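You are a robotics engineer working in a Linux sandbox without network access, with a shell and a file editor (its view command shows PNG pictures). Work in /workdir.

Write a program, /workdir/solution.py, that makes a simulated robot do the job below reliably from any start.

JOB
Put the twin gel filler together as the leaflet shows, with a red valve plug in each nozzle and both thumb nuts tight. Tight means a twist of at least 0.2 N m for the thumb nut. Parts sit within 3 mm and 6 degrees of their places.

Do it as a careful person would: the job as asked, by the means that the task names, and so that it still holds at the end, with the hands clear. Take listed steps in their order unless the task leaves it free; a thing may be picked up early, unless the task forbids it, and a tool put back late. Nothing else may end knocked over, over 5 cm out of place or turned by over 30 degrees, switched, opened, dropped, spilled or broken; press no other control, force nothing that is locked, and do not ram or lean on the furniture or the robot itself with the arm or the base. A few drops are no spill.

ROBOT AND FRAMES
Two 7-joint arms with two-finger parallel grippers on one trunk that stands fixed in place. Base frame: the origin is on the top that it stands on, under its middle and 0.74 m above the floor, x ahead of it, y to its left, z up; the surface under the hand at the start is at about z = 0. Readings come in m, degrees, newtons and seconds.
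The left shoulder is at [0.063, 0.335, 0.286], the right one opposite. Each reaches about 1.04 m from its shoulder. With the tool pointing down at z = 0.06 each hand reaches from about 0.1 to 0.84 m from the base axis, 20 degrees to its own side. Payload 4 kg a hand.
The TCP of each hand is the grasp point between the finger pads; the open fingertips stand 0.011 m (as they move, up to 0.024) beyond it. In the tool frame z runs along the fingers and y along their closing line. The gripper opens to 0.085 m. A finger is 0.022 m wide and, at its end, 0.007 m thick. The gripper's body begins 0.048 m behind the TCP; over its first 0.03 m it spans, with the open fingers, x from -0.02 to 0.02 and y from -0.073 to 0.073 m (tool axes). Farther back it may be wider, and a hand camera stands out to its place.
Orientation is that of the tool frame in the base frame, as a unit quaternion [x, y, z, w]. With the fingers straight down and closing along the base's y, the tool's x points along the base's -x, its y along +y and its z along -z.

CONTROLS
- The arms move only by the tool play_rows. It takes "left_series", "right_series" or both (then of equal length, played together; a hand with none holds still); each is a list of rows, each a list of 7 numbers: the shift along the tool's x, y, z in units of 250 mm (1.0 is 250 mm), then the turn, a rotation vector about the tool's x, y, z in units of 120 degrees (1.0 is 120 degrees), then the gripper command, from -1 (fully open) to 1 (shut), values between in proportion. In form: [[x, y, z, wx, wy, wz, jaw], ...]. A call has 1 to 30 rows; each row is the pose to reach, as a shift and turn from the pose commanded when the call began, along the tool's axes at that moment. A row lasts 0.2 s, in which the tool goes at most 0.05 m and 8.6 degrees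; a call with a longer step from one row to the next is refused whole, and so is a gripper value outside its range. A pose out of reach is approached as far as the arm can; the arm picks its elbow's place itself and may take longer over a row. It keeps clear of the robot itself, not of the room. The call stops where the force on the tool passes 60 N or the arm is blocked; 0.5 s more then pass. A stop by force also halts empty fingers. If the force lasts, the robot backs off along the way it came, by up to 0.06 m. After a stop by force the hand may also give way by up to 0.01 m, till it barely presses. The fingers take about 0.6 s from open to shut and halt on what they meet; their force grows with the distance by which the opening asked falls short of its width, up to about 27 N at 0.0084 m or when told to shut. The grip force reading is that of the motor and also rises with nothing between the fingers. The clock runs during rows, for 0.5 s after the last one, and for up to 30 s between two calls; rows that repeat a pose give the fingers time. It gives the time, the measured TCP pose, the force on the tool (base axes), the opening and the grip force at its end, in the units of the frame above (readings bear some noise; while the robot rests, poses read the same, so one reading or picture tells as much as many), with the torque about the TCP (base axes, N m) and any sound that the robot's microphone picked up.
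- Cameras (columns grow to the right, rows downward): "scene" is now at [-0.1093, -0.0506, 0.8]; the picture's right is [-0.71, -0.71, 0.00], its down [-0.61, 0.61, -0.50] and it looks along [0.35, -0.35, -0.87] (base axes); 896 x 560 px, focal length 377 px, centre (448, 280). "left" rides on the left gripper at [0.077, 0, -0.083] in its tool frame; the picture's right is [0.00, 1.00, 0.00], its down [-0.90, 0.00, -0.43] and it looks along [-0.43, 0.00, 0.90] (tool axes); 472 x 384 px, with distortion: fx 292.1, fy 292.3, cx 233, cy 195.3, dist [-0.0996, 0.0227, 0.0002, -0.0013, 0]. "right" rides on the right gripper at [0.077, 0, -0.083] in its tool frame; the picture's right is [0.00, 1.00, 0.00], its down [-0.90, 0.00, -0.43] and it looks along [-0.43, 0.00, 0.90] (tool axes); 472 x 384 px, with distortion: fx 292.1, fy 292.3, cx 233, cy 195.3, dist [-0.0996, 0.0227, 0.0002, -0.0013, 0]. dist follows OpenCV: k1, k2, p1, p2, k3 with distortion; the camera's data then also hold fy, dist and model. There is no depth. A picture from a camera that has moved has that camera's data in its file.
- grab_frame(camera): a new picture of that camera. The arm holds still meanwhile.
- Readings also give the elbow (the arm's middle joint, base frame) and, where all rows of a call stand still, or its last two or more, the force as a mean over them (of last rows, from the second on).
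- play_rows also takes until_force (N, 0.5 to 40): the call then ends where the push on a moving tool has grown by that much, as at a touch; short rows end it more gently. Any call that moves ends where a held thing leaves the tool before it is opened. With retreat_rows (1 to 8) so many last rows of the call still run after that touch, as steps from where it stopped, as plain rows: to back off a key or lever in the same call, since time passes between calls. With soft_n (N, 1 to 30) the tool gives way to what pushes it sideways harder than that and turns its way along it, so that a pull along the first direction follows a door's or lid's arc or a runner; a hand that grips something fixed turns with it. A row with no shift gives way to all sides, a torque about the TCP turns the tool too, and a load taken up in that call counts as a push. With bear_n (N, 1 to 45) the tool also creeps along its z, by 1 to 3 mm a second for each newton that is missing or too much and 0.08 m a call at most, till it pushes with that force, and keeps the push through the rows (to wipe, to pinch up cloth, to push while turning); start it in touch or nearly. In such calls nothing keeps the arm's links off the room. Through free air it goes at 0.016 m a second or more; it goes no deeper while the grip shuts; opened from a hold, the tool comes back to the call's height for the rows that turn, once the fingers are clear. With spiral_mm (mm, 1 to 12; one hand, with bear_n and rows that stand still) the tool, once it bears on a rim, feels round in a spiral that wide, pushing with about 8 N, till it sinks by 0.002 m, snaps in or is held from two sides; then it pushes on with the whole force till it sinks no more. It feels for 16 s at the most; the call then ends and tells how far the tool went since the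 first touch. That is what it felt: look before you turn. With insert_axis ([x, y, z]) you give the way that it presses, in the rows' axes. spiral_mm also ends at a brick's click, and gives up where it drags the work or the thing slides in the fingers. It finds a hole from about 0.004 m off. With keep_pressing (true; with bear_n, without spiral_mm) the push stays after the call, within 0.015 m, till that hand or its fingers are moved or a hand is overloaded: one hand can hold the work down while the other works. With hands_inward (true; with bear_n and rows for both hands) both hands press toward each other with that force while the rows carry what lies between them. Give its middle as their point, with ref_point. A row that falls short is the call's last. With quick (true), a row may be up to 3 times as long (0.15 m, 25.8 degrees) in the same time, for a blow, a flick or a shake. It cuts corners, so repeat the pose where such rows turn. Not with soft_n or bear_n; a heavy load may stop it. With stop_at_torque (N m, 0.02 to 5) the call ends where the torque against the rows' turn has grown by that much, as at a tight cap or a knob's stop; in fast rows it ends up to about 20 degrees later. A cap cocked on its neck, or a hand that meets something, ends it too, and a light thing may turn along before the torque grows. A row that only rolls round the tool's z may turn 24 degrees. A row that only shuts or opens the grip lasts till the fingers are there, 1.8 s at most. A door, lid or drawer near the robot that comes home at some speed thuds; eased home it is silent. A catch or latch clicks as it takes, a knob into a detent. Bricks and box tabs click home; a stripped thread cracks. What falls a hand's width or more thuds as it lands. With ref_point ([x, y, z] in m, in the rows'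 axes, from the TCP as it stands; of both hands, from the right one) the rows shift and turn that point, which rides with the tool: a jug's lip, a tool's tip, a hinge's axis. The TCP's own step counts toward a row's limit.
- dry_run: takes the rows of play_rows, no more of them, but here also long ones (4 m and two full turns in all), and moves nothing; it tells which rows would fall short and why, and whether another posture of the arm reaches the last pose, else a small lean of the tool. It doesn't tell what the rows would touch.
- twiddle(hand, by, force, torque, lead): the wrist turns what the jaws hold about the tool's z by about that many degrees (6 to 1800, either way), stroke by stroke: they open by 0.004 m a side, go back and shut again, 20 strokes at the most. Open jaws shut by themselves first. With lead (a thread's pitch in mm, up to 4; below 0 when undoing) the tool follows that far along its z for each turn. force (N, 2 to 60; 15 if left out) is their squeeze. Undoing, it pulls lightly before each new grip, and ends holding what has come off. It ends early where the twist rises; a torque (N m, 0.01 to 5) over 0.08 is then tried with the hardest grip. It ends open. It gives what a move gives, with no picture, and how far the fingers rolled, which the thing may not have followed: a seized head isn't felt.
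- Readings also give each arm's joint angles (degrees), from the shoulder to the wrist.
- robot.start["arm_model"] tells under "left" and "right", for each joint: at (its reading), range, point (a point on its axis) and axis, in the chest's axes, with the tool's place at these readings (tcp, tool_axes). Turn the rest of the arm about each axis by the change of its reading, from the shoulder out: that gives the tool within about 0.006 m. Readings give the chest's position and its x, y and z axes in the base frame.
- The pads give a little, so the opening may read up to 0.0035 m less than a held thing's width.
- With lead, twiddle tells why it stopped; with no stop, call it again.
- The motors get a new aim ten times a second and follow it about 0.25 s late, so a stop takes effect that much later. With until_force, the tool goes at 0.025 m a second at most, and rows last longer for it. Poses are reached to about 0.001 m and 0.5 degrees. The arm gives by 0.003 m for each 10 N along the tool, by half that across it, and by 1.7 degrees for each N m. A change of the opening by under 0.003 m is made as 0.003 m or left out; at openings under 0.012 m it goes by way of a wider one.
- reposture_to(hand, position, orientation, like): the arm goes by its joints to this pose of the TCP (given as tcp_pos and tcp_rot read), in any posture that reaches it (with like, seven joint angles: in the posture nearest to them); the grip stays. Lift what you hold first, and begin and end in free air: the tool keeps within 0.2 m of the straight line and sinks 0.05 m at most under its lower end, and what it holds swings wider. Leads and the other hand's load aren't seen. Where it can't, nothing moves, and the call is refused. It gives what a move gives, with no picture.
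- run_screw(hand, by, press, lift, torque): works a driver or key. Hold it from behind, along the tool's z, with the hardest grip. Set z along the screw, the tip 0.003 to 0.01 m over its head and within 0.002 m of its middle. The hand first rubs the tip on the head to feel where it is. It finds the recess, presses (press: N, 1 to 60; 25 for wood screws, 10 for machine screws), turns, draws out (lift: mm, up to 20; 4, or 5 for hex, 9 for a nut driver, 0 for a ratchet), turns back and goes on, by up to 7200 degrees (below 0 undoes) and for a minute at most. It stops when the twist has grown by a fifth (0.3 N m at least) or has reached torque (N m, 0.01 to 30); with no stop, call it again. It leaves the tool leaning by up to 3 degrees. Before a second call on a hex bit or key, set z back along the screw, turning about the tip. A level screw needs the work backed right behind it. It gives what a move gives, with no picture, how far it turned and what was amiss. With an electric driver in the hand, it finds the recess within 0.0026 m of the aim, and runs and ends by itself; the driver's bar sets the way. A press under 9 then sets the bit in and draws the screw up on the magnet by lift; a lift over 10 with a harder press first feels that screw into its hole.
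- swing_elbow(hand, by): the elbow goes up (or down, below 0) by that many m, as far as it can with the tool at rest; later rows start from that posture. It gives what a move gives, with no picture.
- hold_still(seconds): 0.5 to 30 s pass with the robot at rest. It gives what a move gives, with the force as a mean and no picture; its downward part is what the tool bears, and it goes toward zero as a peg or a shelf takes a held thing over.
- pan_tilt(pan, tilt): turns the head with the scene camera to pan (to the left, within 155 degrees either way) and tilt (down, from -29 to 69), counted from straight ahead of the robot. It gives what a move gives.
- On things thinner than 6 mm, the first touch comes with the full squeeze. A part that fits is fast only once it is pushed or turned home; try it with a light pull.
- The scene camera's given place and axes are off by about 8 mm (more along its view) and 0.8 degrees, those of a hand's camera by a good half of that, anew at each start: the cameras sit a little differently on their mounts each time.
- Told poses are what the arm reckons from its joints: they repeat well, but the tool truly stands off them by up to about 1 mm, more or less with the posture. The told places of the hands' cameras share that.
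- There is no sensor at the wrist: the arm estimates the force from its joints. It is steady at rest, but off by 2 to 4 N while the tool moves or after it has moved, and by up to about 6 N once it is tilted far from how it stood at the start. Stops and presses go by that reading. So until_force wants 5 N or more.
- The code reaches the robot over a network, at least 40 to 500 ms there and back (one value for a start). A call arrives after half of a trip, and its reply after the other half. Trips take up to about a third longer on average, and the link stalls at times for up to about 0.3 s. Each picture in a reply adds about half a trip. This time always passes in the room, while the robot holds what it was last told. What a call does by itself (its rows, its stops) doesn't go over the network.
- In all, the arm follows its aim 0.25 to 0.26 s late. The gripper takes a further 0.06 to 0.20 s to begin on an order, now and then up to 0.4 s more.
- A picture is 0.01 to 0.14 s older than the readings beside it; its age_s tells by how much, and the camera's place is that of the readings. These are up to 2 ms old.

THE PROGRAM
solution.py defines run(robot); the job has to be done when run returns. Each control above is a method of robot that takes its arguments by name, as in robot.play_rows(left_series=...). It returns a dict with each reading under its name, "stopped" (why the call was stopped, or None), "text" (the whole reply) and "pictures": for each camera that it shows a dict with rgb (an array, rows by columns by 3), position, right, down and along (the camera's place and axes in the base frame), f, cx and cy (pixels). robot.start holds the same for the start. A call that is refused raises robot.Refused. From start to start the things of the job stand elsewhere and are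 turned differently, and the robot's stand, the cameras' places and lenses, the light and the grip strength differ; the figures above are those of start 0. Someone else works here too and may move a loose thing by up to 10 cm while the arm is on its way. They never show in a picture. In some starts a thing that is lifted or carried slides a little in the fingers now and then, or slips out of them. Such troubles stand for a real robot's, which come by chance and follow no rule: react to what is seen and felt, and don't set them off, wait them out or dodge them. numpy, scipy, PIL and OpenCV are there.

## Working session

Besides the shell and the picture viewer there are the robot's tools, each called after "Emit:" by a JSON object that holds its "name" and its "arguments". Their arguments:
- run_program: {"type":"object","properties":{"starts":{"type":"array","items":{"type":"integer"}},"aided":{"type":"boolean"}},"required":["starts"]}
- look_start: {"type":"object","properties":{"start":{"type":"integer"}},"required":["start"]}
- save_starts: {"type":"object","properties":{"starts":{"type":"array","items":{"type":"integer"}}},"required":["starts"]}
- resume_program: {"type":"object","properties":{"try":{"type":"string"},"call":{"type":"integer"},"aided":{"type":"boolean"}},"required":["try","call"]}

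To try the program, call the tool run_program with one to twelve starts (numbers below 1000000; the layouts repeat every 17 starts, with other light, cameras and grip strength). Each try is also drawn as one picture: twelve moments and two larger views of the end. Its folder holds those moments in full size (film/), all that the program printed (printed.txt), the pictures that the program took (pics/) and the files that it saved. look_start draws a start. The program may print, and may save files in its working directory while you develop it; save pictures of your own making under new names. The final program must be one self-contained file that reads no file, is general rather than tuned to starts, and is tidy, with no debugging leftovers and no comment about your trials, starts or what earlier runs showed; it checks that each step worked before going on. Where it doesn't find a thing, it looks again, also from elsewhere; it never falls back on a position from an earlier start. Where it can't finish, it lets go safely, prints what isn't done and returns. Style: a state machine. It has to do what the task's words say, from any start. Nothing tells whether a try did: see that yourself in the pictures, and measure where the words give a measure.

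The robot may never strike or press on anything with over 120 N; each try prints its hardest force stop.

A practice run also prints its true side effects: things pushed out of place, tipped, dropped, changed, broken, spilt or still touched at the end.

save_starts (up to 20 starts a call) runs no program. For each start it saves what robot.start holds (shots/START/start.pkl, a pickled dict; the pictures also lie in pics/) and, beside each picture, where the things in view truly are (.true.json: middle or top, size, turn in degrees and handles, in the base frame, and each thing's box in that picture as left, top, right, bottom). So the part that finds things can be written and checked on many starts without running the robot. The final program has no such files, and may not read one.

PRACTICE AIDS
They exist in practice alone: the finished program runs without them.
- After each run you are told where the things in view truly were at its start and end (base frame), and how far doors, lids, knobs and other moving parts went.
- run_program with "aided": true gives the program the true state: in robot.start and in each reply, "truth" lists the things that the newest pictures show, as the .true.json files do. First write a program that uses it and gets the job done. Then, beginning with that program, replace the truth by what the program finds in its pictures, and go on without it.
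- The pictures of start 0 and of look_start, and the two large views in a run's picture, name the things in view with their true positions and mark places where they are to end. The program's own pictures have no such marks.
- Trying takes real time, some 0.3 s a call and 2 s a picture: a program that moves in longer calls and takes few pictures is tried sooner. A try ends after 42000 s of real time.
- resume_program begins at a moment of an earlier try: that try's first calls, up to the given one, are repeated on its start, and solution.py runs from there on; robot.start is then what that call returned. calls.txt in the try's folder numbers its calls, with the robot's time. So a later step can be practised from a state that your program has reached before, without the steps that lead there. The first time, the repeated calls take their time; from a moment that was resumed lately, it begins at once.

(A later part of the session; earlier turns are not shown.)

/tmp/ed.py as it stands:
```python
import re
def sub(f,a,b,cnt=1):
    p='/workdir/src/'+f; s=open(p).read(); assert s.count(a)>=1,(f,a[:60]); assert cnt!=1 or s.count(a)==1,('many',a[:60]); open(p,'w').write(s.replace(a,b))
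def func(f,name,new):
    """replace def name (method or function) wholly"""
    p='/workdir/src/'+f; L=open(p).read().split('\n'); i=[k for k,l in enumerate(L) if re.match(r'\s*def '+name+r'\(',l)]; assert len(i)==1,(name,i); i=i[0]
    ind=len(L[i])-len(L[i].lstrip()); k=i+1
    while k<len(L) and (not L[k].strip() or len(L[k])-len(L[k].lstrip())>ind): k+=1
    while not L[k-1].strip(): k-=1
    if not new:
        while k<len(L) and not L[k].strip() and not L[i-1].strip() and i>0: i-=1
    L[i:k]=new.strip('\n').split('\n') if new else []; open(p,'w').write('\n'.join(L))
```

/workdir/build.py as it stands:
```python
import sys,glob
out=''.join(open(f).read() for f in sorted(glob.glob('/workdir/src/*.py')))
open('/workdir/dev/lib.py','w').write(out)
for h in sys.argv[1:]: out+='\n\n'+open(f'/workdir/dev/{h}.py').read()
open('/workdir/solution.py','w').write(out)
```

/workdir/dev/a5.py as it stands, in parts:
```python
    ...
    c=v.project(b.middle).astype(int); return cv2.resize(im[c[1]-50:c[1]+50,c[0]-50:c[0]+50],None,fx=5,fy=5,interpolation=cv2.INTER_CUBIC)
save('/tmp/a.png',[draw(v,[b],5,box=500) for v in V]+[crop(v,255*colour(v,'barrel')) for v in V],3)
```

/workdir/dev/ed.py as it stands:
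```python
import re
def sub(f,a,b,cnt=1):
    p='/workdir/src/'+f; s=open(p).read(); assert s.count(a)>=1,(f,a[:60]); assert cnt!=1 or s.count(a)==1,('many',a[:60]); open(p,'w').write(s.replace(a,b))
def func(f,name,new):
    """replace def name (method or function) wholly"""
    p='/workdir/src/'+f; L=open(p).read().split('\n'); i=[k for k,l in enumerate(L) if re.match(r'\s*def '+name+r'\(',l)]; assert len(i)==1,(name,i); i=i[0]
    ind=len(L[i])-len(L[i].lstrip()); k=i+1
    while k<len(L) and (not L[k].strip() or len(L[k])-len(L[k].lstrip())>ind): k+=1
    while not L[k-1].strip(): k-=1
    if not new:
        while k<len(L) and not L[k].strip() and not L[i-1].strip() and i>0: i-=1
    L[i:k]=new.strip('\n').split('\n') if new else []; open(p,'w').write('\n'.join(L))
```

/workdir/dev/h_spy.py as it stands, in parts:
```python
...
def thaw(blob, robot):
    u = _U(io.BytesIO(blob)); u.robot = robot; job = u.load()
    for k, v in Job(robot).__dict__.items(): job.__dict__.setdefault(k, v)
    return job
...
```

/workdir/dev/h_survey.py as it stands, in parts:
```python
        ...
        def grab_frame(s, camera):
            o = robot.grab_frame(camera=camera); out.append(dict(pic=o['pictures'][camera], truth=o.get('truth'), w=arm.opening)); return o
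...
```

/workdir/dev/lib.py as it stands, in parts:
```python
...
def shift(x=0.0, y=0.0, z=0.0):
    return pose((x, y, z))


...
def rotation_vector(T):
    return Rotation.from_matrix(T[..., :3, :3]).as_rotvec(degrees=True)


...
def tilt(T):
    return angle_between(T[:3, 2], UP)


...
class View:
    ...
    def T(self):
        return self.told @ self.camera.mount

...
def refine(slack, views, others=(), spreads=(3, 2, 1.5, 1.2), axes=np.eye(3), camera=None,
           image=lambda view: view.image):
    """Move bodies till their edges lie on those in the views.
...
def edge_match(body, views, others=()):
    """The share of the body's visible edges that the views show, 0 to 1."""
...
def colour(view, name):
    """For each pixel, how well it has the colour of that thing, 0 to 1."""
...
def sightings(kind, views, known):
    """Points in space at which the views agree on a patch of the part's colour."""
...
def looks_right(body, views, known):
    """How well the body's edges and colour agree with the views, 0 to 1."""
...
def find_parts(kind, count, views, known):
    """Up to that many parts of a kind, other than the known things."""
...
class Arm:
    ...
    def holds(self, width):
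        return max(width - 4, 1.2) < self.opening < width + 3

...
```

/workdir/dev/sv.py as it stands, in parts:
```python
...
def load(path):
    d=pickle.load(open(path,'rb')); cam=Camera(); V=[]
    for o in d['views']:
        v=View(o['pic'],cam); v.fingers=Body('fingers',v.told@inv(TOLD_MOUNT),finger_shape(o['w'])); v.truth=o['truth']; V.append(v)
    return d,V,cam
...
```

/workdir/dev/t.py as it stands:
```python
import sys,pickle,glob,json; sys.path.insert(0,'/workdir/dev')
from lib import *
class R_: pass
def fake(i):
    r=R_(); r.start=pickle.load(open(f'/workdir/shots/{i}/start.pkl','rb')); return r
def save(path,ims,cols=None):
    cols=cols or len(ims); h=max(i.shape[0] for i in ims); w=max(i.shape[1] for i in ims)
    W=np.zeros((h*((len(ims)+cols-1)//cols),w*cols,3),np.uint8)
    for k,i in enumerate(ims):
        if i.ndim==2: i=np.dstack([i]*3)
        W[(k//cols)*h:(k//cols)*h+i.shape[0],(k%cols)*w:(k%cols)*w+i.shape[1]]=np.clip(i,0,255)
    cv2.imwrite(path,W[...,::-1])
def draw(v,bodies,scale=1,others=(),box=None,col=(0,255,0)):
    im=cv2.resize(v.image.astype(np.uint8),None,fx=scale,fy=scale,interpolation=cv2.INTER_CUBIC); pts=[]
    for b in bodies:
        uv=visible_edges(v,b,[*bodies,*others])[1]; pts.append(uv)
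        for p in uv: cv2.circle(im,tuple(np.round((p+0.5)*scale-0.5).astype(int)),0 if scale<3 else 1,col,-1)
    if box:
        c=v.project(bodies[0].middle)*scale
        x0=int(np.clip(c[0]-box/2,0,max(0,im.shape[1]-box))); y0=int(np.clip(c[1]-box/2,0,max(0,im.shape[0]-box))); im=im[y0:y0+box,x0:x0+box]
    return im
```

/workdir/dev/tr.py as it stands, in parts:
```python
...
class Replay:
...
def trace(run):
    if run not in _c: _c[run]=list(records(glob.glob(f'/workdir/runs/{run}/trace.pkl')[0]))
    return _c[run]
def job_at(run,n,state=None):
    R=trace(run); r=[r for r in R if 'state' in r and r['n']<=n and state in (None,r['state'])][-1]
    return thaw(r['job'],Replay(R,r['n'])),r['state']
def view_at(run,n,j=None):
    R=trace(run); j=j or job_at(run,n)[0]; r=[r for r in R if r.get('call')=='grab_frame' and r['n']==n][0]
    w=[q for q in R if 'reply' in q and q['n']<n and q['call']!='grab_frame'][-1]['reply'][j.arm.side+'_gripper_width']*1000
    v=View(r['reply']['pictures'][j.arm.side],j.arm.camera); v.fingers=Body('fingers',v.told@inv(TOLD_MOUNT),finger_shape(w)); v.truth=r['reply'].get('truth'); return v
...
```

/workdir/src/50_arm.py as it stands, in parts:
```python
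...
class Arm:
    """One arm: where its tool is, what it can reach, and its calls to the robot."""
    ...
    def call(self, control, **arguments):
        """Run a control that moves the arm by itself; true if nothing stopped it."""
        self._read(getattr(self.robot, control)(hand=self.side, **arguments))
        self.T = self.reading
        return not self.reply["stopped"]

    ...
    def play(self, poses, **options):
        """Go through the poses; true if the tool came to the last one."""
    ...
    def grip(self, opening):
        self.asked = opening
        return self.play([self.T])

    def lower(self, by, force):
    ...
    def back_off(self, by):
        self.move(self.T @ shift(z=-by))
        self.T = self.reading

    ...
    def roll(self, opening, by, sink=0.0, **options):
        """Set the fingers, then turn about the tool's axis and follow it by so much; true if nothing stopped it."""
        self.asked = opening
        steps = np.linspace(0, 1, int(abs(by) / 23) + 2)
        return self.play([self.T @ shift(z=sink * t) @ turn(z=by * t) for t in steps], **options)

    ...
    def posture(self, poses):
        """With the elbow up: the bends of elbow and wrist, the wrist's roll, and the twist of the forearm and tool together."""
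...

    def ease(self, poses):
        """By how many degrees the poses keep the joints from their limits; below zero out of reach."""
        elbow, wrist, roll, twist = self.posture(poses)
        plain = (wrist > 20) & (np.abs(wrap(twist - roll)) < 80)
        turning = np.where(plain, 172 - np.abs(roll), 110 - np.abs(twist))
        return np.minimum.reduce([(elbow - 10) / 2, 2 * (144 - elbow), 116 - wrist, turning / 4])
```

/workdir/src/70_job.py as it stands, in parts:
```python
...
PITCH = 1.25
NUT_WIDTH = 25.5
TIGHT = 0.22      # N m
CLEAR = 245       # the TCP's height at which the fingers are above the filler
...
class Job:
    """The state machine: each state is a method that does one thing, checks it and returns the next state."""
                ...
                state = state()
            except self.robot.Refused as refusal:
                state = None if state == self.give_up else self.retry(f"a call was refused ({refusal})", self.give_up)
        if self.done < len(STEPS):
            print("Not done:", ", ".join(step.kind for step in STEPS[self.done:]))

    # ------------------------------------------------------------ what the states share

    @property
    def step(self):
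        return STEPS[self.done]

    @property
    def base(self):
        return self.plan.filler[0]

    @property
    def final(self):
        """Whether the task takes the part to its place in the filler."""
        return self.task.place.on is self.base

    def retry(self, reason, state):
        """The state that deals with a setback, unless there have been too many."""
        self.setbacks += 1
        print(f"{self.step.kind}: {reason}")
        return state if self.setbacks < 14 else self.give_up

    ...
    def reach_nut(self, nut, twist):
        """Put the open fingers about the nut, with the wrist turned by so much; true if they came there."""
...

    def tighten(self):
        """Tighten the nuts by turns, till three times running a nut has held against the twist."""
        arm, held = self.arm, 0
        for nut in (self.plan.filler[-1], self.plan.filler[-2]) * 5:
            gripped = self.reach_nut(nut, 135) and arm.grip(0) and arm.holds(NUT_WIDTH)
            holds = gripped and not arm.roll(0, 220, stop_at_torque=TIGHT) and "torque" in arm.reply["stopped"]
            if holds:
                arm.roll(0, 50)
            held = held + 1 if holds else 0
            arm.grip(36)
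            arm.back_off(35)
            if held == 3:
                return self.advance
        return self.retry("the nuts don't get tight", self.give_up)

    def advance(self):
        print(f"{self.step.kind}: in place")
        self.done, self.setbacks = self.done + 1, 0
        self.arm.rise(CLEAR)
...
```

Emit:
{"name": "resume_program", "arguments": {"try": "020_start14", "call": 454, "aided": true}}

```text
start 14: the program ran to its end; ended at 1053 s after 192 calls; force stops 0; side effects: none; picture: runs/022_start14/film.png
truly, at the start (base frame, m): drip pan middle [0.619, -0.596, 0.016], turned -62.0 degrees; nozzle plate middle [0.679, -0.516, 0.022], turned 135.0 degrees; nozzle middle [0.334, 0.025, 0.021], turned -136.0 degrees; valve plug middle [0.489, -0.199, 0.018], turned 59.0 degrees; barrel middle [0.305, -0.351, 0.028], turned -44.0 degrees; piston middle [0.385, -0.441, 0.047], turned 32.0 degrees; nozzle middle [0.263, -0.024, 0.021], turned 146.0 degrees; valve plug middle [0.283, -0.226, 0.018], turned -1.0 degrees; barrel middle [0.145, -0.132, 0.028], turned -108.0 degrees; piston middle [0.21, -0.067, 0.047], turned 46.0 degrees; clamp plate middle [0.738, -0.457, 0.022], turned 135.0 degrees; push bar middle [0.626, -0.256, 0.015], turned -153.0 degrees; thumb nut middle [0.416, -0.114, 0.014], turned -150.0 degrees; thumb nut middle [0.277, -0.3, 0.011], turned -149.0 degrees; leaflet middle [0.313, -0.6, 0.133], turned 132.0 degrees; filler base middle [0.499, -0.35, 0.092], turned 135.0 degrees
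truly, at the end (base frame, m): drip pan middle [0.5, -0.349, 0.028], turned -45.0 degrees; nozzle plate middle [0.498, -0.35, 0.084], turned 135.0 degrees; nozzle middle [0.476, -0.326, 0.082], turned -118.0 degrees; valve plug middle [0.522, -0.372, 0.101], turned 57.0 degrees; piston middle [0.476, -0.327, 0.15], turned 36.0 degrees; piston middle [0.521, -0.372, 0.15], turned 46.0 degrees; clamp plate middle [0.499, -0.35, 0.156], turned 135.0 degrees; push bar middle [0.499, -0.35, 0.193], turned 135.0 degrees; thumb nut middle [0.556, -0.406, 0.166], turned -66.0 degrees; thumb nut middle [0.442, -0.293, 0.166], turned 149.0 degrees; filler base middle [0.499, -0.35, 0.092], turned 135.0 degrees; filler board middle [0.531, -0.318, 0.018], turned 135.0 degrees; leaflet middle [0.313, -0.6, 0.133], turned 132.0 degrees
roll 259 q7 123.6->-79.1 T 0.3 w 25.3 [20.0, -64.0] None
roll 259 q7 65.3->57.9 T 0.07 w 26.0 [20.0, -81.0] stopped in row 3 (right hand): the torque grew by the amount asked; the commanded pose is now the measured one
roll 267 q7 75.2->-86.3 T 0.2 w 26.0 [20.0, 24.0] stopped in row 5 (right hand): the torque grew by the amount asked; the commanded pose is now the measured one
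roll 248 q7 121.5->-71.0 T 0.15 w 26.0 [20.0, 136.0] None
roll 248 q7 73.8->40.7 T 0.12 w 25.6 [20.0, 75.0] stopped in row 5 (right hand): the torque grew by the amount asked; the commanded pose is now the measured one
roll 246 q7 95.4->-73.1 T 0.01 w 25.6 [20.0, -172.0] None
roll 246 q7 66.7->-81.9 T 0.04 w 25.3 [20.0, -56.0] None
roll 246 q7 55.6->-81.9 T 0.04 w 25.3 [20.0, 64.0] None
roll 246 q7 55.4->34.2 T 0.1 w 25.3 [20.0, 23.0] stopped in row 4 (right hand): the torque grew by the amount asked; the commanded pose is now the measured one
roll 241 q7 67.5->42.6 T 0.27 w 26.0 [20.0, -25.0] stopped in row 4 (right hand): the torque grew by the amount asked; the commanded pose is now the measured one
roll 198 q7 68.5->-50.2 T 0.07 w 25.3 [20.0, 145.0] None
roll 198 q7 65.0->-50.2 T 0.04 w 25.6 [20.0, -53.0] None
roll 220 q7 154.4->115.2 T 0.15 w 25.3 [20.0, -100.0] stopped in row 4 (right hand): the torque grew by the amount asked; the commanded pose is now the measured one
roll 50 q7 115.2->76.7 T 0.16 w 25.3 [20.0, -150.0] None
roll 220 q7 157.4->127.0 T 0.31 w 25.3 [-16.0, -151.0] stopped in row 3 (right hand): the torque grew by the amount asked; the commanded pose is now the measured one
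roll 50 q7 127.0->90.3 T 0.09 w 25.3 [-66.0, -151.0] None
roll 220 q7 161.8->106.5 T 0.11 w 25.3 [-66.0, 149.0] stopped in row 6 (right hand): the torque grew by the amount asked; the commanded pose is now the measured one
roll 50 q7 106.5->67.4 T 0.23 w 25.6 [-66.0, 149.0] None
nut: in place
bar: in place
The filler is put together.
```

```bash
cd /workdir/dev; python3 - <<'E'
from ed import *
func('70_job.py','tighten','''
    def tighten(self):
        """Turn the nuts by turns as hard as the fingers can; from the second round on, try each against the twist."""
        arm, tight = self.arm, 0
        for visit, nut in enumerate((self.plan.filler[-1], self.plan.filler[-2]) * 4):
            reached = self.reach_nut(nut, 135)
            if reached:
                arm.roll(0, 270, stop_at_torque=0.7)
                arm.roll(36, arm.twist - 30)
            if reached and visit > 1:
                arm.call("twiddle", by=45, force=30, torque=TIGHT)
            tight = tight + 1 if "torque asked" in (arm.reply["stopped"] or "") else 0
            arm.grip(36)
            arm.back_off(35)
            if tight == 2:
                return self.advance
        return self.retry("the nuts don't get tight", self.give_up)
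''')
sub('70_job.py','NUT_WIDTH = 25.5\n','')
sub('50_arm.py','''        return self.play([self.T])
''','''        self.play([self.T])
''')
sub('50_arm.py','''    def ease(self, poses):''','''    @property
    def twist(self):
        return self.posture(self.T)[3][0]

    def ease(self, poses):''')
E
cat > h_x.py <<'E'
_roll = Arm.roll
def _r(self, opening, by, sink=0.0, **o):
    q = self.joints[-1]
    r = _roll(self, opening, by, sink, **o)
    if not opening:
        t = self.robot.grab_frame(camera=self.side)['truth']
        print(f'roll {by:.0f} q7 {q}->{self.joints[-1]} T {self.torque[2]} w {self.opening:.1f}', [t['yaw'] for t in t if 'nut' in t['name']], self.reply['stopped'])
    return r
Arm.roll = _r
_call = Arm.call
def _c(self, c, **a):
    r = _call(self, c, **a)
    t = self.robot.grab_frame(camera=self.side)['truth']
    print(c, self.reply['time'], self.reply['fingers rolled'], self.reply['strokes'], self.joints[-1], self.reply['stopped'], [t['yaw'] for t in t if 'nut' in t['name']])
    return r
Arm.call = _c
_rd = Job.run_down
def _first(self):
    Job.run_down = _rd
    if self.reach_nut(self.plan.filler[-1], 30):
        for k in range(4):
            self.arm.call("twiddle", by=45, force=30, torque=TIGHT)
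            self.arm.roll(36, self.arm.twist - 30)
    self.arm.back_off(35)
    return self.run_down
Job.run_down = _first
E
cd .. && python3 build.py h_spy h_x
```

```text
(no output)
```

Emit:
{"name": "resume_program", "arguments": {"try": "020_start14", "call": 454, "aided": true}}

```text
start 14: the program ran to its end; ended at 1064 s after 147 calls; force stops 0; side effects: none; picture: runs/023_start14/film.png
truly, at the start (base frame, m): drip pan middle [0.619, -0.596, 0.016], turned -62.0 degrees; nozzle plate middle [0.679, -0.516, 0.022], turned 135.0 degrees; nozzle middle [0.334, 0.025, 0.021], turned -136.0 degrees; valve plug middle [0.489, -0.199, 0.018], turned 59.0 degrees; barrel middle [0.305, -0.351, 0.028], turned -44.0 degrees; piston middle [0.385, -0.441, 0.047], turned 32.0 degrees; nozzle middle [0.263, -0.024, 0.021], turned 146.0 degrees; valve plug middle [0.283, -0.226, 0.018], turned -1.0 degrees; barrel middle [0.145, -0.132, 0.028], turned -108.0 degrees; piston middle [0.21, -0.067, 0.047], turned 46.0 degrees; clamp plate middle [0.738, -0.457, 0.022], turned 135.0 degrees; push bar middle [0.626, -0.256, 0.015], turned -153.0 degrees; thumb nut middle [0.416, -0.114, 0.014], turned -150.0 degrees; thumb nut middle [0.277, -0.3, 0.011], turned -149.0 degrees; leaflet middle [0.313, -0.6, 0.133], turned 132.0 degrees; filler base middle [0.499, -0.35, 0.092], turned 135.0 degrees
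truly, at the end (base frame, m): drip pan middle [0.5, -0.349, 0.028], turned -45.0 degrees; nozzle plate middle [0.498, -0.349, 0.084], turned 135.0 degrees; nozzle middle [0.476, -0.326, 0.082], turned -118.0 degrees; piston middle [0.476, -0.326, 0.15], turned 35.0 degrees; nozzle middle [0.521, -0.372, 0.082], turned 142.0 degrees; piston middle [0.521, -0.372, 0.15], turned 46.0 degrees; clamp plate middle [0.499, -0.35, 0.156], turned 135.0 degrees; push bar middle [0.499, -0.349, 0.193], turned 135.0 degrees; thumb nut middle [0.556, -0.406, 0.166], turned -134.0 degrees; thumb nut middle [0.443, -0.293, 0.166], turned 146.0 degrees; filler base middle [0.499, -0.349, 0.092], turned 135.0 degrees; filler board middle [0.531, -0.318, 0.018], turned 135.0 degrees; leaflet middle [0.313, -0.6, 0.133], turned 132.0 degrees
twiddle 786.2 45.0 1 0.6 None [150.0]
twiddle 794.4 45.0 1 -10.3 None [105.0]
twiddle 802.5 45.0 1 -18.5 None [60.0]
twiddle 810.7 45.0 1 -25.2 None [15.0]
roll 281 q7 76.6->-98.5 T 0.21 w 25.6 [98.0] None
roll 281 q7 70.9->-98.1 T 0.09 w 26.0 [176.0] None
roll 281 q7 71.1->-104.6 T 0.19 w 25.3 [-105.0] None
roll 281 q7 71.0->-104.4 T -0.04 w 25.3 [-18.0] None
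roll 281 q7 69.5->-100.2 T 0.11 w 26.0 [63.0] None
roll 281 q7 69.5->-100.1 T 0.1 w 25.6 [137.0] None
roll 281 q7 69.4->-99.9 T 0.12 w 25.3 [-137.0] None
roll 270 q7 145.7->-67.7 T 0.33 w 25.6 [146.0] None
roll 270 q7 120.5->-82.5 T 0.17 w 25.3 [-132.0, 146.0] None
roll 270 q7 108.9->-72.8 T 0.08 w 25.6 [146.0] None
twiddle 995.7 1.0 2 21.7 the twist at the wrist rose to the torque asked for [146.0]
roll 270 q7 115.2->-84.6 T 0.24 w 25.6 [-134.0, 146.0] None
twiddle 1028.5 2.0 2 15.2 the twist at the wrist rose to the torque asked for [-134.0, 146.0]
nut: in place
bar: in place
The filler is put together.
```

```bash
cd /workdir/dev; python3 tr.py 020_start11 79 112 | cut -c1-200; cat > p1.py <<'E'
from tr import *
ims=[]
for run,n in eval(sys.argv[1]):
    j,s=job_at(run,n,'pick'); R=trace(run)
    m=[r['n'] for r in R if r.get('call')=='grab_frame' and r['n']>n][0]
    v=view_at(run,m,j); part=j.task.part; part.T=j.task.T; before=part.middle
    ims.append(draw(v,[part],2,j.plan.things,470))
    refine({part: (3, 3, 0, 0, 0, 3) if part.resting else (3, 3, 0.5, 1.5, 1.5, 3)}, [v], j.plan.things)
    ims.append(draw(v,[part],2,j.plan.things,470))
    print(run,n,part.kind,part.resting,'score',round(part.score,2),'tilt',tilt(part.T).round(),'lean',j.task.grasp.lean,'looks',looks_right(part,[v],j.plan.things),'edge',edge_match(part,[v],j.plan.things),before,part.middle,[(t['centre'],t['tilt']) for t in v.truth if part.kind in t['name'] and norm(1000*np.array(t['centre'])-before)<120])
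save('/tmp/a.png',ims,4)
E
python3 tr.py 020_start0 | grep piston; python3 tr.py 020_start4 | grep barrel
```

```text
  79 143.2 play  [-37.   -3.9 235.9] w50.4 F[ 0.5  0.5 -0.1]  
== 79 choose nozzle 
== 79 pick nozzle lean 25 at [ 189.2 -249.8   20.3] tilt 0 final True
  80 144.7 play  [-36.9  -3.8 235.9] w58.4 F[ 0.6  0.5 -0.2]  
  81 147.9 play  [282.4 119.7 106.9] w58.4 F[-0.5 -0.2  1.4]  
  82 look [281.3 120.  106.9] nozzle[292.  148.7  13. ]t0 nozzle[-30.8   0.2  75. ]t0
  83 148.9 play  [288.6 138.8  58.9] w58.4 F[-0.8 -0.4  1. ]  
  84 150.2 play {'until_force': 9} [290.8 146.4  42.5] w58.4 F[ 0.8 -1.3  2.5]  
  85 151.7 play  [290.3 146.7  42.6] w42.0 F[ 0.6 -0.4  2.2]  
  86 look [289.3 147.1  42.7] nozzle[290.6 148.7  13. ]t0 nozzle[-30.8   0.2  75. ]t0
  87 153.5 play  [290.8 146.2  82.4] w42.0 F[ 0.3 -1.1  0.6]  
== 87 carry nozzle load off [0.2 0.4 0. ] [-0.  -0.   0.1]
  88 155.8 play  [185.3  85.2 231.9] w0.0 F[2.3 0.3 2.3] stopped in row 9 (right hand): the held thing 
== 88 search nozzle 
  89 156.9 play  [185.3  85.2 231.6] w40.0 F[1.9 1.1 2.8]  
  90 160.3 play  [206.4  68.5 149.7] w40.0 F[0.9 0.6 2.4]  
  91 look [205.2  68.9 149.8] nozzle[208.6 111.7  14. ]t56 nozzle[-30.8   0.2  75. ]t0
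  92 163.1 play  [171.1  63.3 150.6] w40.0 F[1.7 1.3 1. ]  
  93 look [169.9  63.6 150.4] nozzle[208.6 111.7  14. ]t56 nozzle[-30.8   0.2  75. ]t0
  94 166.0 play  [162.1  97.4 150.4] w40.0 F[1.4 0.  2.8]  
  95 look [161.   97.4 150.5] nozzle[208.6 111.7  14. ]t56 nozzle[-30.8   0.2  75. ]t0
== 95 choose nozzle 
== 95 pick nozzle lean 90 at [ 287.8 -292.8   32.9] tilt 123 final False
  96 175.1 play  [161.9  97.4 150.4] w58.0 F[ 1.8 -0.1  2.3]  
  97 180.6 play  [223.   79.3 102.8] w58.0 F[0.4 2.  0.6]  
  98 182.8 play  [244.1  73.4  86. ] w58.0 F[1.7 2.3 0.3]  
  99 look [242.6  73.8  86.7] nozzle[208.6 111.7  14. ]t56 nozzle[-30.8   0.2  75. ]t0
== 99 search nozzle 
  100 184.0 play  [244.   73.6  86.4] w40.0 F[1.6 2.1 0.8]  
  101 185.0 play  [243.7  73.6 151.9] w40.0 F[ 1.1  0.7 -1.3]  
  102 187.8 play  [212.1  92.  150.1] w40.0 F[1.5 0.5 2. ]  
  103 look [210.8  92.4 150.5] nozzle[208.6 111.7  14. ]t56 nozzle[-30.8   0.2  75. ]t0
  104 190.7 play  [176.5  86.6 149.6] w40.0 F[ 0.5 -0.1  0.2]  
  105 look [175.1  86.5 149.6] nozzle[208.6 111.7  14. ]t56 nozzle[-30.8   0.2  75. ]t0
  106 193.6 play  [168.8 121.1 150. ] w40.0 F[ 1.9 -1.3  1.8]  
  107 look [167.9 121.4 150. ] nozzle[208.6 111.7  14. ]t56 nozzle[-30.8   0.2  75. ]t0
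== 107 choose nozzle 
== 107 pick nozzle lean 90 at [ 287.9 -292.9   32.9] tilt 123 final False
  108 201.8 play  [169.  121.4 150. ] w58.0 F[ 2.4 -0.6  1.4]  
  109 207.2 play  [225.3  85.1 103.4] w58.0 F[0.6 1.3 0.9]  
  110 209.4 play  [243.6  73.6  87.3] w58.0 F[0.1 0.8 0.3]  
  111 look [242.   74.1  87.4] nozzle[208.6 111.7  14. ]t56 nozzle[-30.8   0.2  75. ]t0
== 111 search nozzle 
  112 210.6 play  [243.6  73.7  87.2] w40.0 F[0.3 1.  0.1]  
 piston: 212 choose, 212 pick, 220 carry, 221 search, 234 choose, 234 pick, 237 search, 244 choose, 244 pick, 247 search, 254 choose, 254 pick, 257 search, 271 choose, 271 pick, 279 carry, 281 line_up, 284 insert, 286 push, 288 release, 291 press, 299 advance, 
 piston: 300 choose, 300 pick, 308 carry, 310 line_up, 313 insert, 315 release, 318 press, 326 advance, 
 barrel: 206 choose, 206 search, 213 choose, 213 search, 220 choose, 220 pick, 228 carry, 230 line_up, 233 insert, 235 release, 238 advance, 
 barrel: 239 choose, 239 pick, 242 search, 250 choose, 250 pick, 258 carry, 260 line_up, 263 insert, 265 release, 268 advance, 
```

```bash
cd /workdir/dev && python3 p1.py "[('020_start11',95),('020_start0',234),('020_start0',244),('020_start4',239)]"
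```

```text
020_start11 95 nozzle True score 0.6 tilt 123.0 lean 90 looks 0.18353668775469484 edge 0.454596638881655 [ 287.8 -292.8   32.9] [ 288.4 -294.2   32.9] [([0.273, -0.282, 0.022], 56)]
020_start0 234 piston True score 0.62 tilt 0.0 lean 0 looks 0.12849363235818956 edge 0.42831209084103855 [ 429.6 -355.9   67.5] [ 429.5 -356.4   67.5] [([0.43, -0.355, 0.067], 0)]
020_start0 244 piston True score 0.6 tilt 0.0 lean 0 looks 0.2191974848409809 edge 0.5285029099210983 [ 429.5 -356.1   67.5] [ 429.5 -356.3   67.5] [([0.43, -0.355, 0.067], 0)]
020_start4 239 barrel True score 0.27 tilt 0.0 lean 5 looks 0.23015429579304927 edge 0.2883013651826368 [ 305.9 -349.5   36. ] [ 307.9 -349.8   36. ] [([0.304, -0.354, 0.028], 0)]
```

View /tmp/a.png

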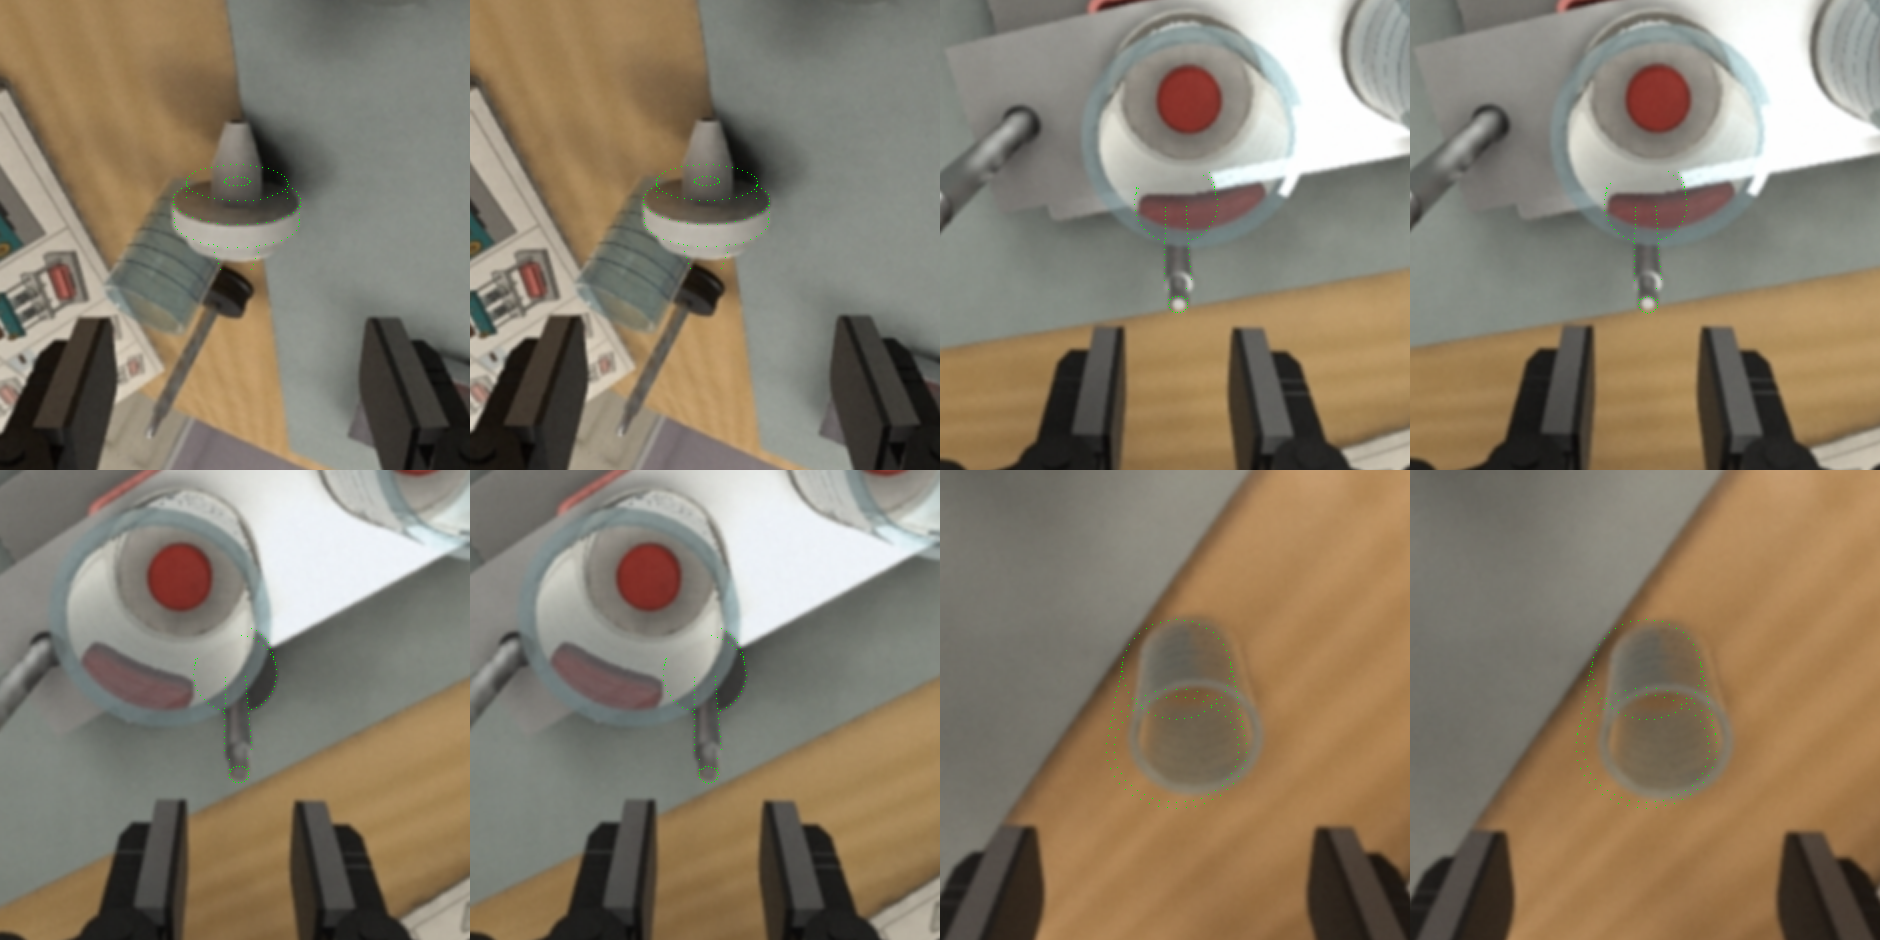

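```bash
cd /workdir/dev && cat > p2.py <<'E'
from tr import *
import lib
run,n,ms,kind=eval(sys.argv[1])
j,s=job_at(run,n); V=[view_at(run,m,j) for m in ms]
known=j.plan.things
t=time.time()
pts=sightings(kind,V,known); print(pts)
log=[]; lr=lib.looks_right
def spy(b,v,k):
    x=lr(b,v,k); log.append((x,edge_match(b,v,k),b.resting,tilt(b.T),b.middle,b.T.copy())); return x
lib.looks_right=spy
P=find_parts(kind,1,V,known); print(time.time()-t)
for l in log: print(f'{l[0]:.2f} {l[1]:.2f}',l[2],round(l[3]),l[4])
print([(t['centre'],t['tilt']) for t in V[0].truth if kind in t['name']])
save('/tmp/a.png',[draw(v,P,3,known,450) for v in V]+[cv2.resize(colour(v,kind)*255,(450,366)) for v in V],len(V))
E
python3 p2.py "('020_start11',88,(91,93,95),'nozzle')"
```

```text
[array([ 280.4, -280.4,   39. ]), array([ 126. , -318.7,   57. ]), array([ 110.4, -320.9,   30. ]), array([ 440.3, -128.1,   42. ])]
3.129606008529663
0.25 0.31 True 0 [ 284.9 -291.1   27.9]
0.27 0.34 False 11 [ 285.6 -291.7   28.1]
0.28 0.31 False 42 [ 286.1 -288.5   24. ]
0.33 0.36 True 55 [ 285.5 -294.3   21.8]
0.33 0.36 False 55 [ 285.5 -294.2   21.7]
0.32 0.36 False 55 [ 281.3 -293.8   22.2]
0.33 0.37 False 52 [ 280.  -294.1   20.8]
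0.60 0.65 True 123 [ 287.8 -292.8   33.3]
0.60 0.65 False 123 [ 287.9 -292.8   33.4]
0.29 0.32 True 90 [ 283.8 -295.5   28.9]
0.30 0.33 False 93 [ 283.4 -294.7   29.1]
0.09 0.30 True 0 [ 107.  -321.    20.2]
0.08 0.31 False 12 [ 104.  -323.8   20.5]
0.08 0.34 False 13 [ 101.3 -322.4   20.4]
0.03 0.18 False 64 [ 107.9 -336.4   15.6]
0.03 0.23 False 65 [ 104.6 -336.5   16.3]
0.00 0.00 True 123 [  97.1 -339.5   24.9]
0.00 0.00 False 123 [  97.1 -339.5   24.9]
0.03 0.14 True 90 [ 117.4 -330.2   20.8]
0.03 0.14 False 89 [ 117.3 -329.9   20.7]
0.04 0.12 True 55 [ 117.8 -323.1   13.9]
0.05 0.12 False 54 [ 118.2 -322.8   14. ]
0.10 0.31 True 0 [ 107.1 -321.1   20.2]
0.08 0.30 False 11 [ 104.1 -323.4   20.5]
0.08 0.32 False 27 [ 107.7 -326.8   19.5]
0.07 0.40 False 39 [ 111.9 -330.2   16.6]
0.09 0.44 False 34 [ 110.5 -328.6   17.6]
0.04 0.29 True 55 [ 116.1 -335.1   14. ]
0.05 0.40 False 47 [ 111.7 -336.    15.2]
0.03 0.28 True 90 [ 111.9 -339.8   20.8]
0.02 0.22 False 91 [ 112.1 -339.5   20.9]
0.00 0.00 True 123 [  96.3 -302.1   24.9]
0.00 0.00 False 123 [  96.3 -302.1   24.9]
0.10 0.37 True 0 [ 436.  -115.    28.2]
0.13 0.62 False 29 [ 437.3 -106.8   28.2]
0.05 0.22 False 23 [ 449.3 -126.7   40. ]
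0.11 0.29 True 90 [ 436.8 -130.1   40.8]
0.12 0.31 False 87 [ 436.8 -129.9   40. ]
0.13 0.34 False 80 [ 449.7 -118.4   29.2]
0.06 0.34 False 85 [ 450.4 -116.3   40.1]
0.10 0.23 True 55 [ 431.  -121.7   31.9]
0.13 0.29 False 61 [ 429.6 -121.9   33.4]
0.07 0.20 True 123 [ 428.7 -133.1   38.4]
0.10 0.27 False 130 [ 429.4 -133.8   39.1]
[([0.499, -0.35, 0.084], 0), ([0.273, -0.282, 0.022], 56), ([0.521, -0.373, 0.083], 0)]
```

View /tmp/a.png

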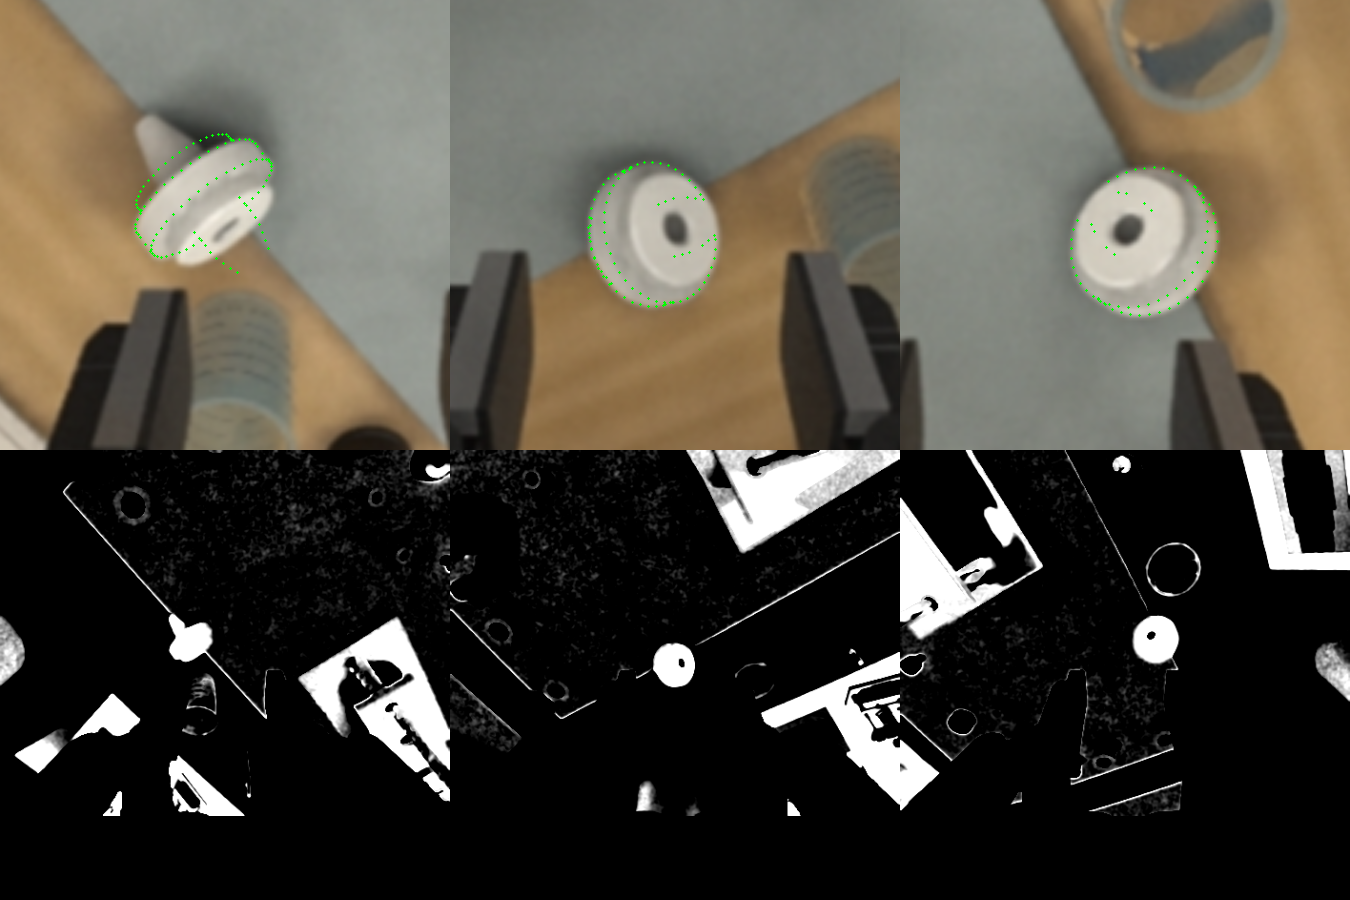

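```bash
cd /workdir/dev && cat > p3.py <<'E'
from tr import *
for run in ('020_start16','020_start4','020_start3'):
    R=trace(run); S=[r for r in R if 'state' in r]
    for a,b in zip(S,S[1:]):
        if b['state']=='set_aside':
            j=thaw(a['job'],Replay(R,a['n'])); p=j.plan; g=j.task.grasp; place=j.task.place
            L=g.T@p.load.T; print(run,a['n'],a['state'],b['n'],'lean',g.lean,'off',L[:3,3],rotation_vector(L),'holds',j.arm.opening,j.arm.holds(g.width))
            for name,tool in (('plan',g.T),('held',inv(p.load.T))):
                tools=place.on.T@place.poses@tool
                ways=[shift(z=up)@tools for up in (0,place.lead/2+3,place.lead+25)]+[tools@shift(z=-45)]
                room=np.min([p.room(w,g.loose) for w in ways],0); ease=np.min([j.arm.ease(w) for w in ways],0)
                k=np.argsort(-room)[:5]; print('  ',name,room[k],ease[k])
E
python3 p3.py
```

```text
020_start16 88 carry 88 lean 15 off [-0.8  0.2  0.1] [-0.   0.2  0. ] holds 41.2 True
   plan [0.5 0.1 0.1 0.1 0.1] [15.8 11.  31.7 28.9 25.9]
   held [ 0.3 -0.  -0.  -0.  -0. ] [15.8 11.  38.5 37.3 38.1]
020_start4 69 carry 69 lean 15 off [0.3 0.3 0.3] [-0.  -0.2  0. ] holds 41.6 True
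   plan [0.5 0.1 0.1 0.1 0.1] [35.3  2.3  0.  21.3  6.1]
   held [ 0.2 -0.2 -0.2 -0.2 -0.2] [35.3  0.   8.1 34.1  2.3]
020_start4 110 carry 110 lean 20 off [ 0.5  0.3 -0.2] [-0.  -0.1  0. ] holds 41.6 True
   plan [ 0.5 -0.8 -0.8 -0.8 -0.8] [18.8 32.7 30.2 -8.  27.7]
   held [ 0.2 -0.6 -0.6 -0.6 -0.6] [18.8 -8.  35.2 35.7 36.9]
020_start3 96 carry 96 lean 20 off [ 0.5  0.4 -0.6] [-0.  -0.   0.1] holds 41.2 True
   plan [ 0.5 -0.8 -0.8 -0.8 -0.8] [21.  29.8 32.3 27.3 39.2]
   held [ 0.1 -0.1 -0.1 -0.1 -0.1] [21.  39.1 16.9 39.4 37. ]
```

```bash
cd /workdir/dev && python3 tr.py 020_start6 | grep -E "nozzle:|plug|bar:"; python3 tr.py 020_start14 | grep -E "plug"
```

```text
 nozzle: 62 choose, 62 pick, 70 carry, 72 line_up, 75 insert, 77 release, 80 advance, 
 nozzle: 81 choose, 81 pick, 89 search, 97 choose, 97 pick, 106 carry, 108 carry, 110 line_up, 113 insert, 114 release, 118 search, 125 choose, 125 pick, 133 carry, 135 line_up, 138 insert, 140 release, 144 search, 151 choose, 151 pick, 159 carry, 161 line_up, 164 insert, 166 release, 170 choose, 170 pick, 178 carry, 180 line_up, 183 insert, 185 release, 188 advance, 
 plug: 189 choose, 189 search, 196 choose, 196 pick, 204 carry, 206 line_up, 209 insert, 211 push, 214 release, 217 press, 224 advance, 
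 plug: 225 choose, 225 pick, 233 carry, 235 line_up, 238 insert, 240 release, 244 choose, 244 pick, 252 carry, 254 line_up, 257 insert, 259 push, 262 release, 265 press, 272 advance, 
 bar: 546 choose, 546 pick, 554 carry, 556 line_up, 559 insert, 562 carry, 564 line_up, 567 insert, 569 release, 572 press, 579 advance, 
 plug: 100 choose, 100 pick, 108 carry, 110 line_up, 113 insert, 115 push, 118 release, 121 press, 136 advance, 
 plug: 137 choose, 137 pick, 145 search, 153 choose, 153 pick, 162 carry, 164 line_up, 167 insert, 169 release, 173 choose, 173 pick, 182 carry, 184 line_up, 187 insert, 189 release, 193 choose, 193 pick, 202 carry, 204 line_up, 207 insert, 209 push, 212 release, 215 press, 222 advance, 
```

```bash
cd /workdir/dev && python3 tr.py 020_start6 81 188 | cut -c1-170 | grep -v "play  \[" 
```

```text
== 81 choose nozzle 
== 81 pick nozzle lean 0 at [329.  -84.3  28.2] tilt 0 final True
  84 look [307.  -67.  118.8] nozzle[305.5 -67.5  21. ]t0 nozzle[-32.7  -1.8  75. ]t0
  86 168.7 play {'until_force': 9} [305.5 -68.5  49.5] w57.6 F[0.1 0.  0.1]  
== 89 search nozzle 
  93 look [332.5 -71.  149.9] nozzle[231.2 -42.9  21. ]t180 nozzle[-32.7  -1.8  75. ]t0
  95 look [306.3 -93.9 150.3] nozzle[231.2 -42.9  21. ]t180 nozzle[-32.7  -1.8  75. ]t0
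  97 look [280.2 -69.2 150.4] nozzle[231.2 -42.9  21. ]t180 nozzle[-32.7  -1.8  75. ]t0
== 97 choose nozzle 
== 97 pick nozzle lean 130 at [ 364.4 -154.5   28.2] tilt 180 final False
  101 look [294.  -62.6  69.2] nozzle[231.2 -42.9  21. ]t180 nozzle[-32.7  -1.8  75. ]t0
  103 202.2 play {'until_force': 9} [239.2 -45.3  23.9] w58.4 F[ 0.8 -0.1  0.8]  
  105 look [240.  -44.7  24.2] nozzle[231.2 -42.9  21. ]t180 nozzle[-32.7  -1.8  75. ]t0
== 106 carry nozzle load off [-0.4 -0.1 -1. ] [-0.   0.1  0. ]
  108 look [  62.4 -142.3   60.7] nozzle[  62.4 -141.6   55. ]t89 nozzle[-32.7  -1.8  75. ]t0
== 108 carry nozzle load off [-3.1 -0.5 -1.8] [-0.1  7.4  0. ]
  110 look [  61.2 -143.3   61.2] nozzle[  61.7 -142.3   56. ]t96 nozzle[-32.7  -1.8  75. ]t0
== 110 line_up nozzle load off [-3.1 -0.5 -1.8] [-0.1  7.4  0. ]
  112 look [  60.3 -143.3   43.4] nozzle[  61. -143.   38.]t95 nozzle[-32.7  -1.8  75. ]t0
== 113 insert nozzle load off [-3.1 -0.5 -1.8] [-0.1  7.4  0. ]
  114 219.4 play {'until_force': 7} [  59.2 -143.2   29. ] w40.8 F[ 1.3 -1.1 -0.8]  
== 114 release nozzle load off [-3.1 -0.5 -1.8] [-0.1  7.4  0. ]
  117 look [  81.3 -131.2   67.1] nozzle[  73.  -136.6   14. ]t56 nozzle[-32.7  -1.8  75. ]t0
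== 118 search nozzle 
  121 look [  36.4 -131.6  150. ] nozzle[  73.  -136.6   14. ]t56 nozzle[-32.7  -1.8  75. ]t0
  123 look [  45.4 -165.2  149.6] nozzle[  73.  -136.6   14. ]t56 nozzle[-32.7  -1.8  75. ]t0
  125 look [  81.6 -158.6  150.2] nozzle[  73.  -136.6   14. ]t56 nozzle[-32.7  -1.8  75. ]t0
== 125 choose nozzle 
== 125 pick nozzle lean 80 at [ 558.4 -204.    32.9] tilt 123 final False
  128 look [ 119.  -108.4   84.3] nozzle[  73.  -136.6   14. ]t56 nozzle[-32.7  -1.8  75. ]t0
  130 256.3 play {'until_force': 9} [  77.  -134.6   31.9] w58.0 F[ 2.7 -1.1 -1.7]  
  132 look [  77.9 -134.1   31.9] nozzle[  73.  -136.6   14. ]t56 nozzle[-32.7  -1.8  75. ]t0
== 133 carry nozzle load off [-0.4  0.2 -0.1] [-0. -0.  0.]
  135 look [  72.5 -136.8   67.1] nozzle[  75.8 -133.8   49. ]t89 nozzle[-32.7  -1.8  75. ]t0
== 135 line_up nozzle load off [-0.4  0.2 -0.1] [-0. -0.  0.]
  137 look [  72.4 -137.5   47.5] nozzle[  76.5 -135.9   30. ]t89 nozzle[-32.7  -1.8  75. ]t0
== 138 insert nozzle load off [-0.4  0.2 -0.1] [-0. -0.  0.]
  139 267.7 play {'until_force': 7} [  71.2 -137.    38.2] w41.6 F[0.6 0.8 0.3] stopped in row 1 (right hand): the force on t 
== 140 release nozzle load off [-0.4  0.2 -0.1] [-0. -0.  0.]
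  143 look [  79.2 -133.1   80.5] nozzle[  84.3 -149.3   21. ]t90 nozzle[-32.7  -1.8  75. ]t0
== 144 search nozzle 
  147 look [  36.9 -133.8  149.5] nozzle[  84.3 -149.3   21. ]t90 nozzle[-32.7  -1.8  75. ]t0
  149 look [  46.9 -168.   149.6] nozzle[  84.3 -149.3   21. ]t90 nozzle[-32.7  -1.8  75. ]t0
  151 look [  82.1 -159.2  150.6] nozzle[  84.3 -149.3   21. ]t90 nozzle[-32.7  -1.8  75. ]t0
== 151 choose nozzle 
== 151 pick nozzle lean 60 at [ 542.5 -183.7   28.8] tilt 90 final False
  154 look [  39.1 -176.3   96.7] nozzle[  84.3 -149.3   21. ]t90 nozzle[-32.7  -1.8  75. ]t0
  156 296.8 play {'until_force': 9} [  67.5 -158.8   36.9] w57.6 F[0.1 1.5 0.6]  
  158 look [  68.4 -158.6   37.5] nozzle[  83.6 -148.6   21. ]t90 nozzle[-32.7  -1.8  75. ]t0
== 159 carry nozzle load off [ 0.7  0.2 -0.6] [-0.  -0.1  0. ]
  161 look [325.6  -5.7  95.1] nozzle[308.9  -6.   75. ]t1 nozzle[-32.7  -1.8  75. ]t0
== 161 line_up nozzle load off [ 0.7  0.2 -0.6] [-0.  -0.1  0. ]
  163 look [326.4  -3.3  75.9] nozzle[308.2  -3.9  56. ]t1 nozzle[-32.7  -1.8  75. ]t0
== 164 insert nozzle load off [ 0.7  0.2 -0.6] [-0.  -0.1  0. ]
  165 311.6 play {'until_force': 7} [325.6  -4.2  42.6] w41.6 F[ 0.4 -0.5  1.4] stopped in row 1 (right hand): the force on t 
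== 166 release nozzle load off [ 0.7  0.2 -0.6] [-0.  -0.1  0. ]
  169 look [365.3  -3.6  63.3] nozzle[308.9  -4.6  23. ]t0 nozzle[-32.7  -1.8  75. ]t0
== 170 choose nozzle 
== 170 pick nozzle lean 0 at [ 281.9 -126.3   30.3] tilt 0 final True
  173 look [311.4  -5.1 121. ] nozzle[308.9  -4.6  23. ]t0 nozzle[-32.7  -1.8  75. ]t0
  175 325.9 play {'until_force': 9} [308.5  -4.8  51.2] w57.6 F[-0.3  1.   0.2]  
  177 look [309.5  -4.   51.1] nozzle[308.9  -4.6  23. ]t0 nozzle[-32.7  -1.8  75. ]t0
== 178 carry nozzle load off [-0.6  0.3  0.3] [-0.  -0.2 -0. ]
  180 look [ 31.8   0.5 154.9] nozzle[ 31.   -0.2 126. ]t1 nozzle[-32.7  -1.8  75. ]t0
== 180 line_up nozzle load off [-0.6  0.3  0.3] [-0.  -0.2 -0. ]
  182 look [ 31.7  -0.4 135.9] nozzle[ 30.8  -0.6 107. ]t0 nozzle[-32.2  -1.2  75. ]t0
== 183 insert nozzle load off [-0.6  0.3  0.3] [-0.  -0.2 -0. ]
  184 339.9 play {'until_force': 7} [ 30.9   0.2 103.2] w41.6 F[ 0.4 -0.1  1.9] stopped in row 1 (right hand): the force on t 
== 185 release nozzle load off [-0.6  0.3  0.3] [-0.  -0.2 -0. ]
  188 look [ 31.9   0.7 146.1] nozzle[31.3  0.1 75. ]t0 nozzle[-33.   -0.5  75. ]t0
== 188 advance nozzle 
```

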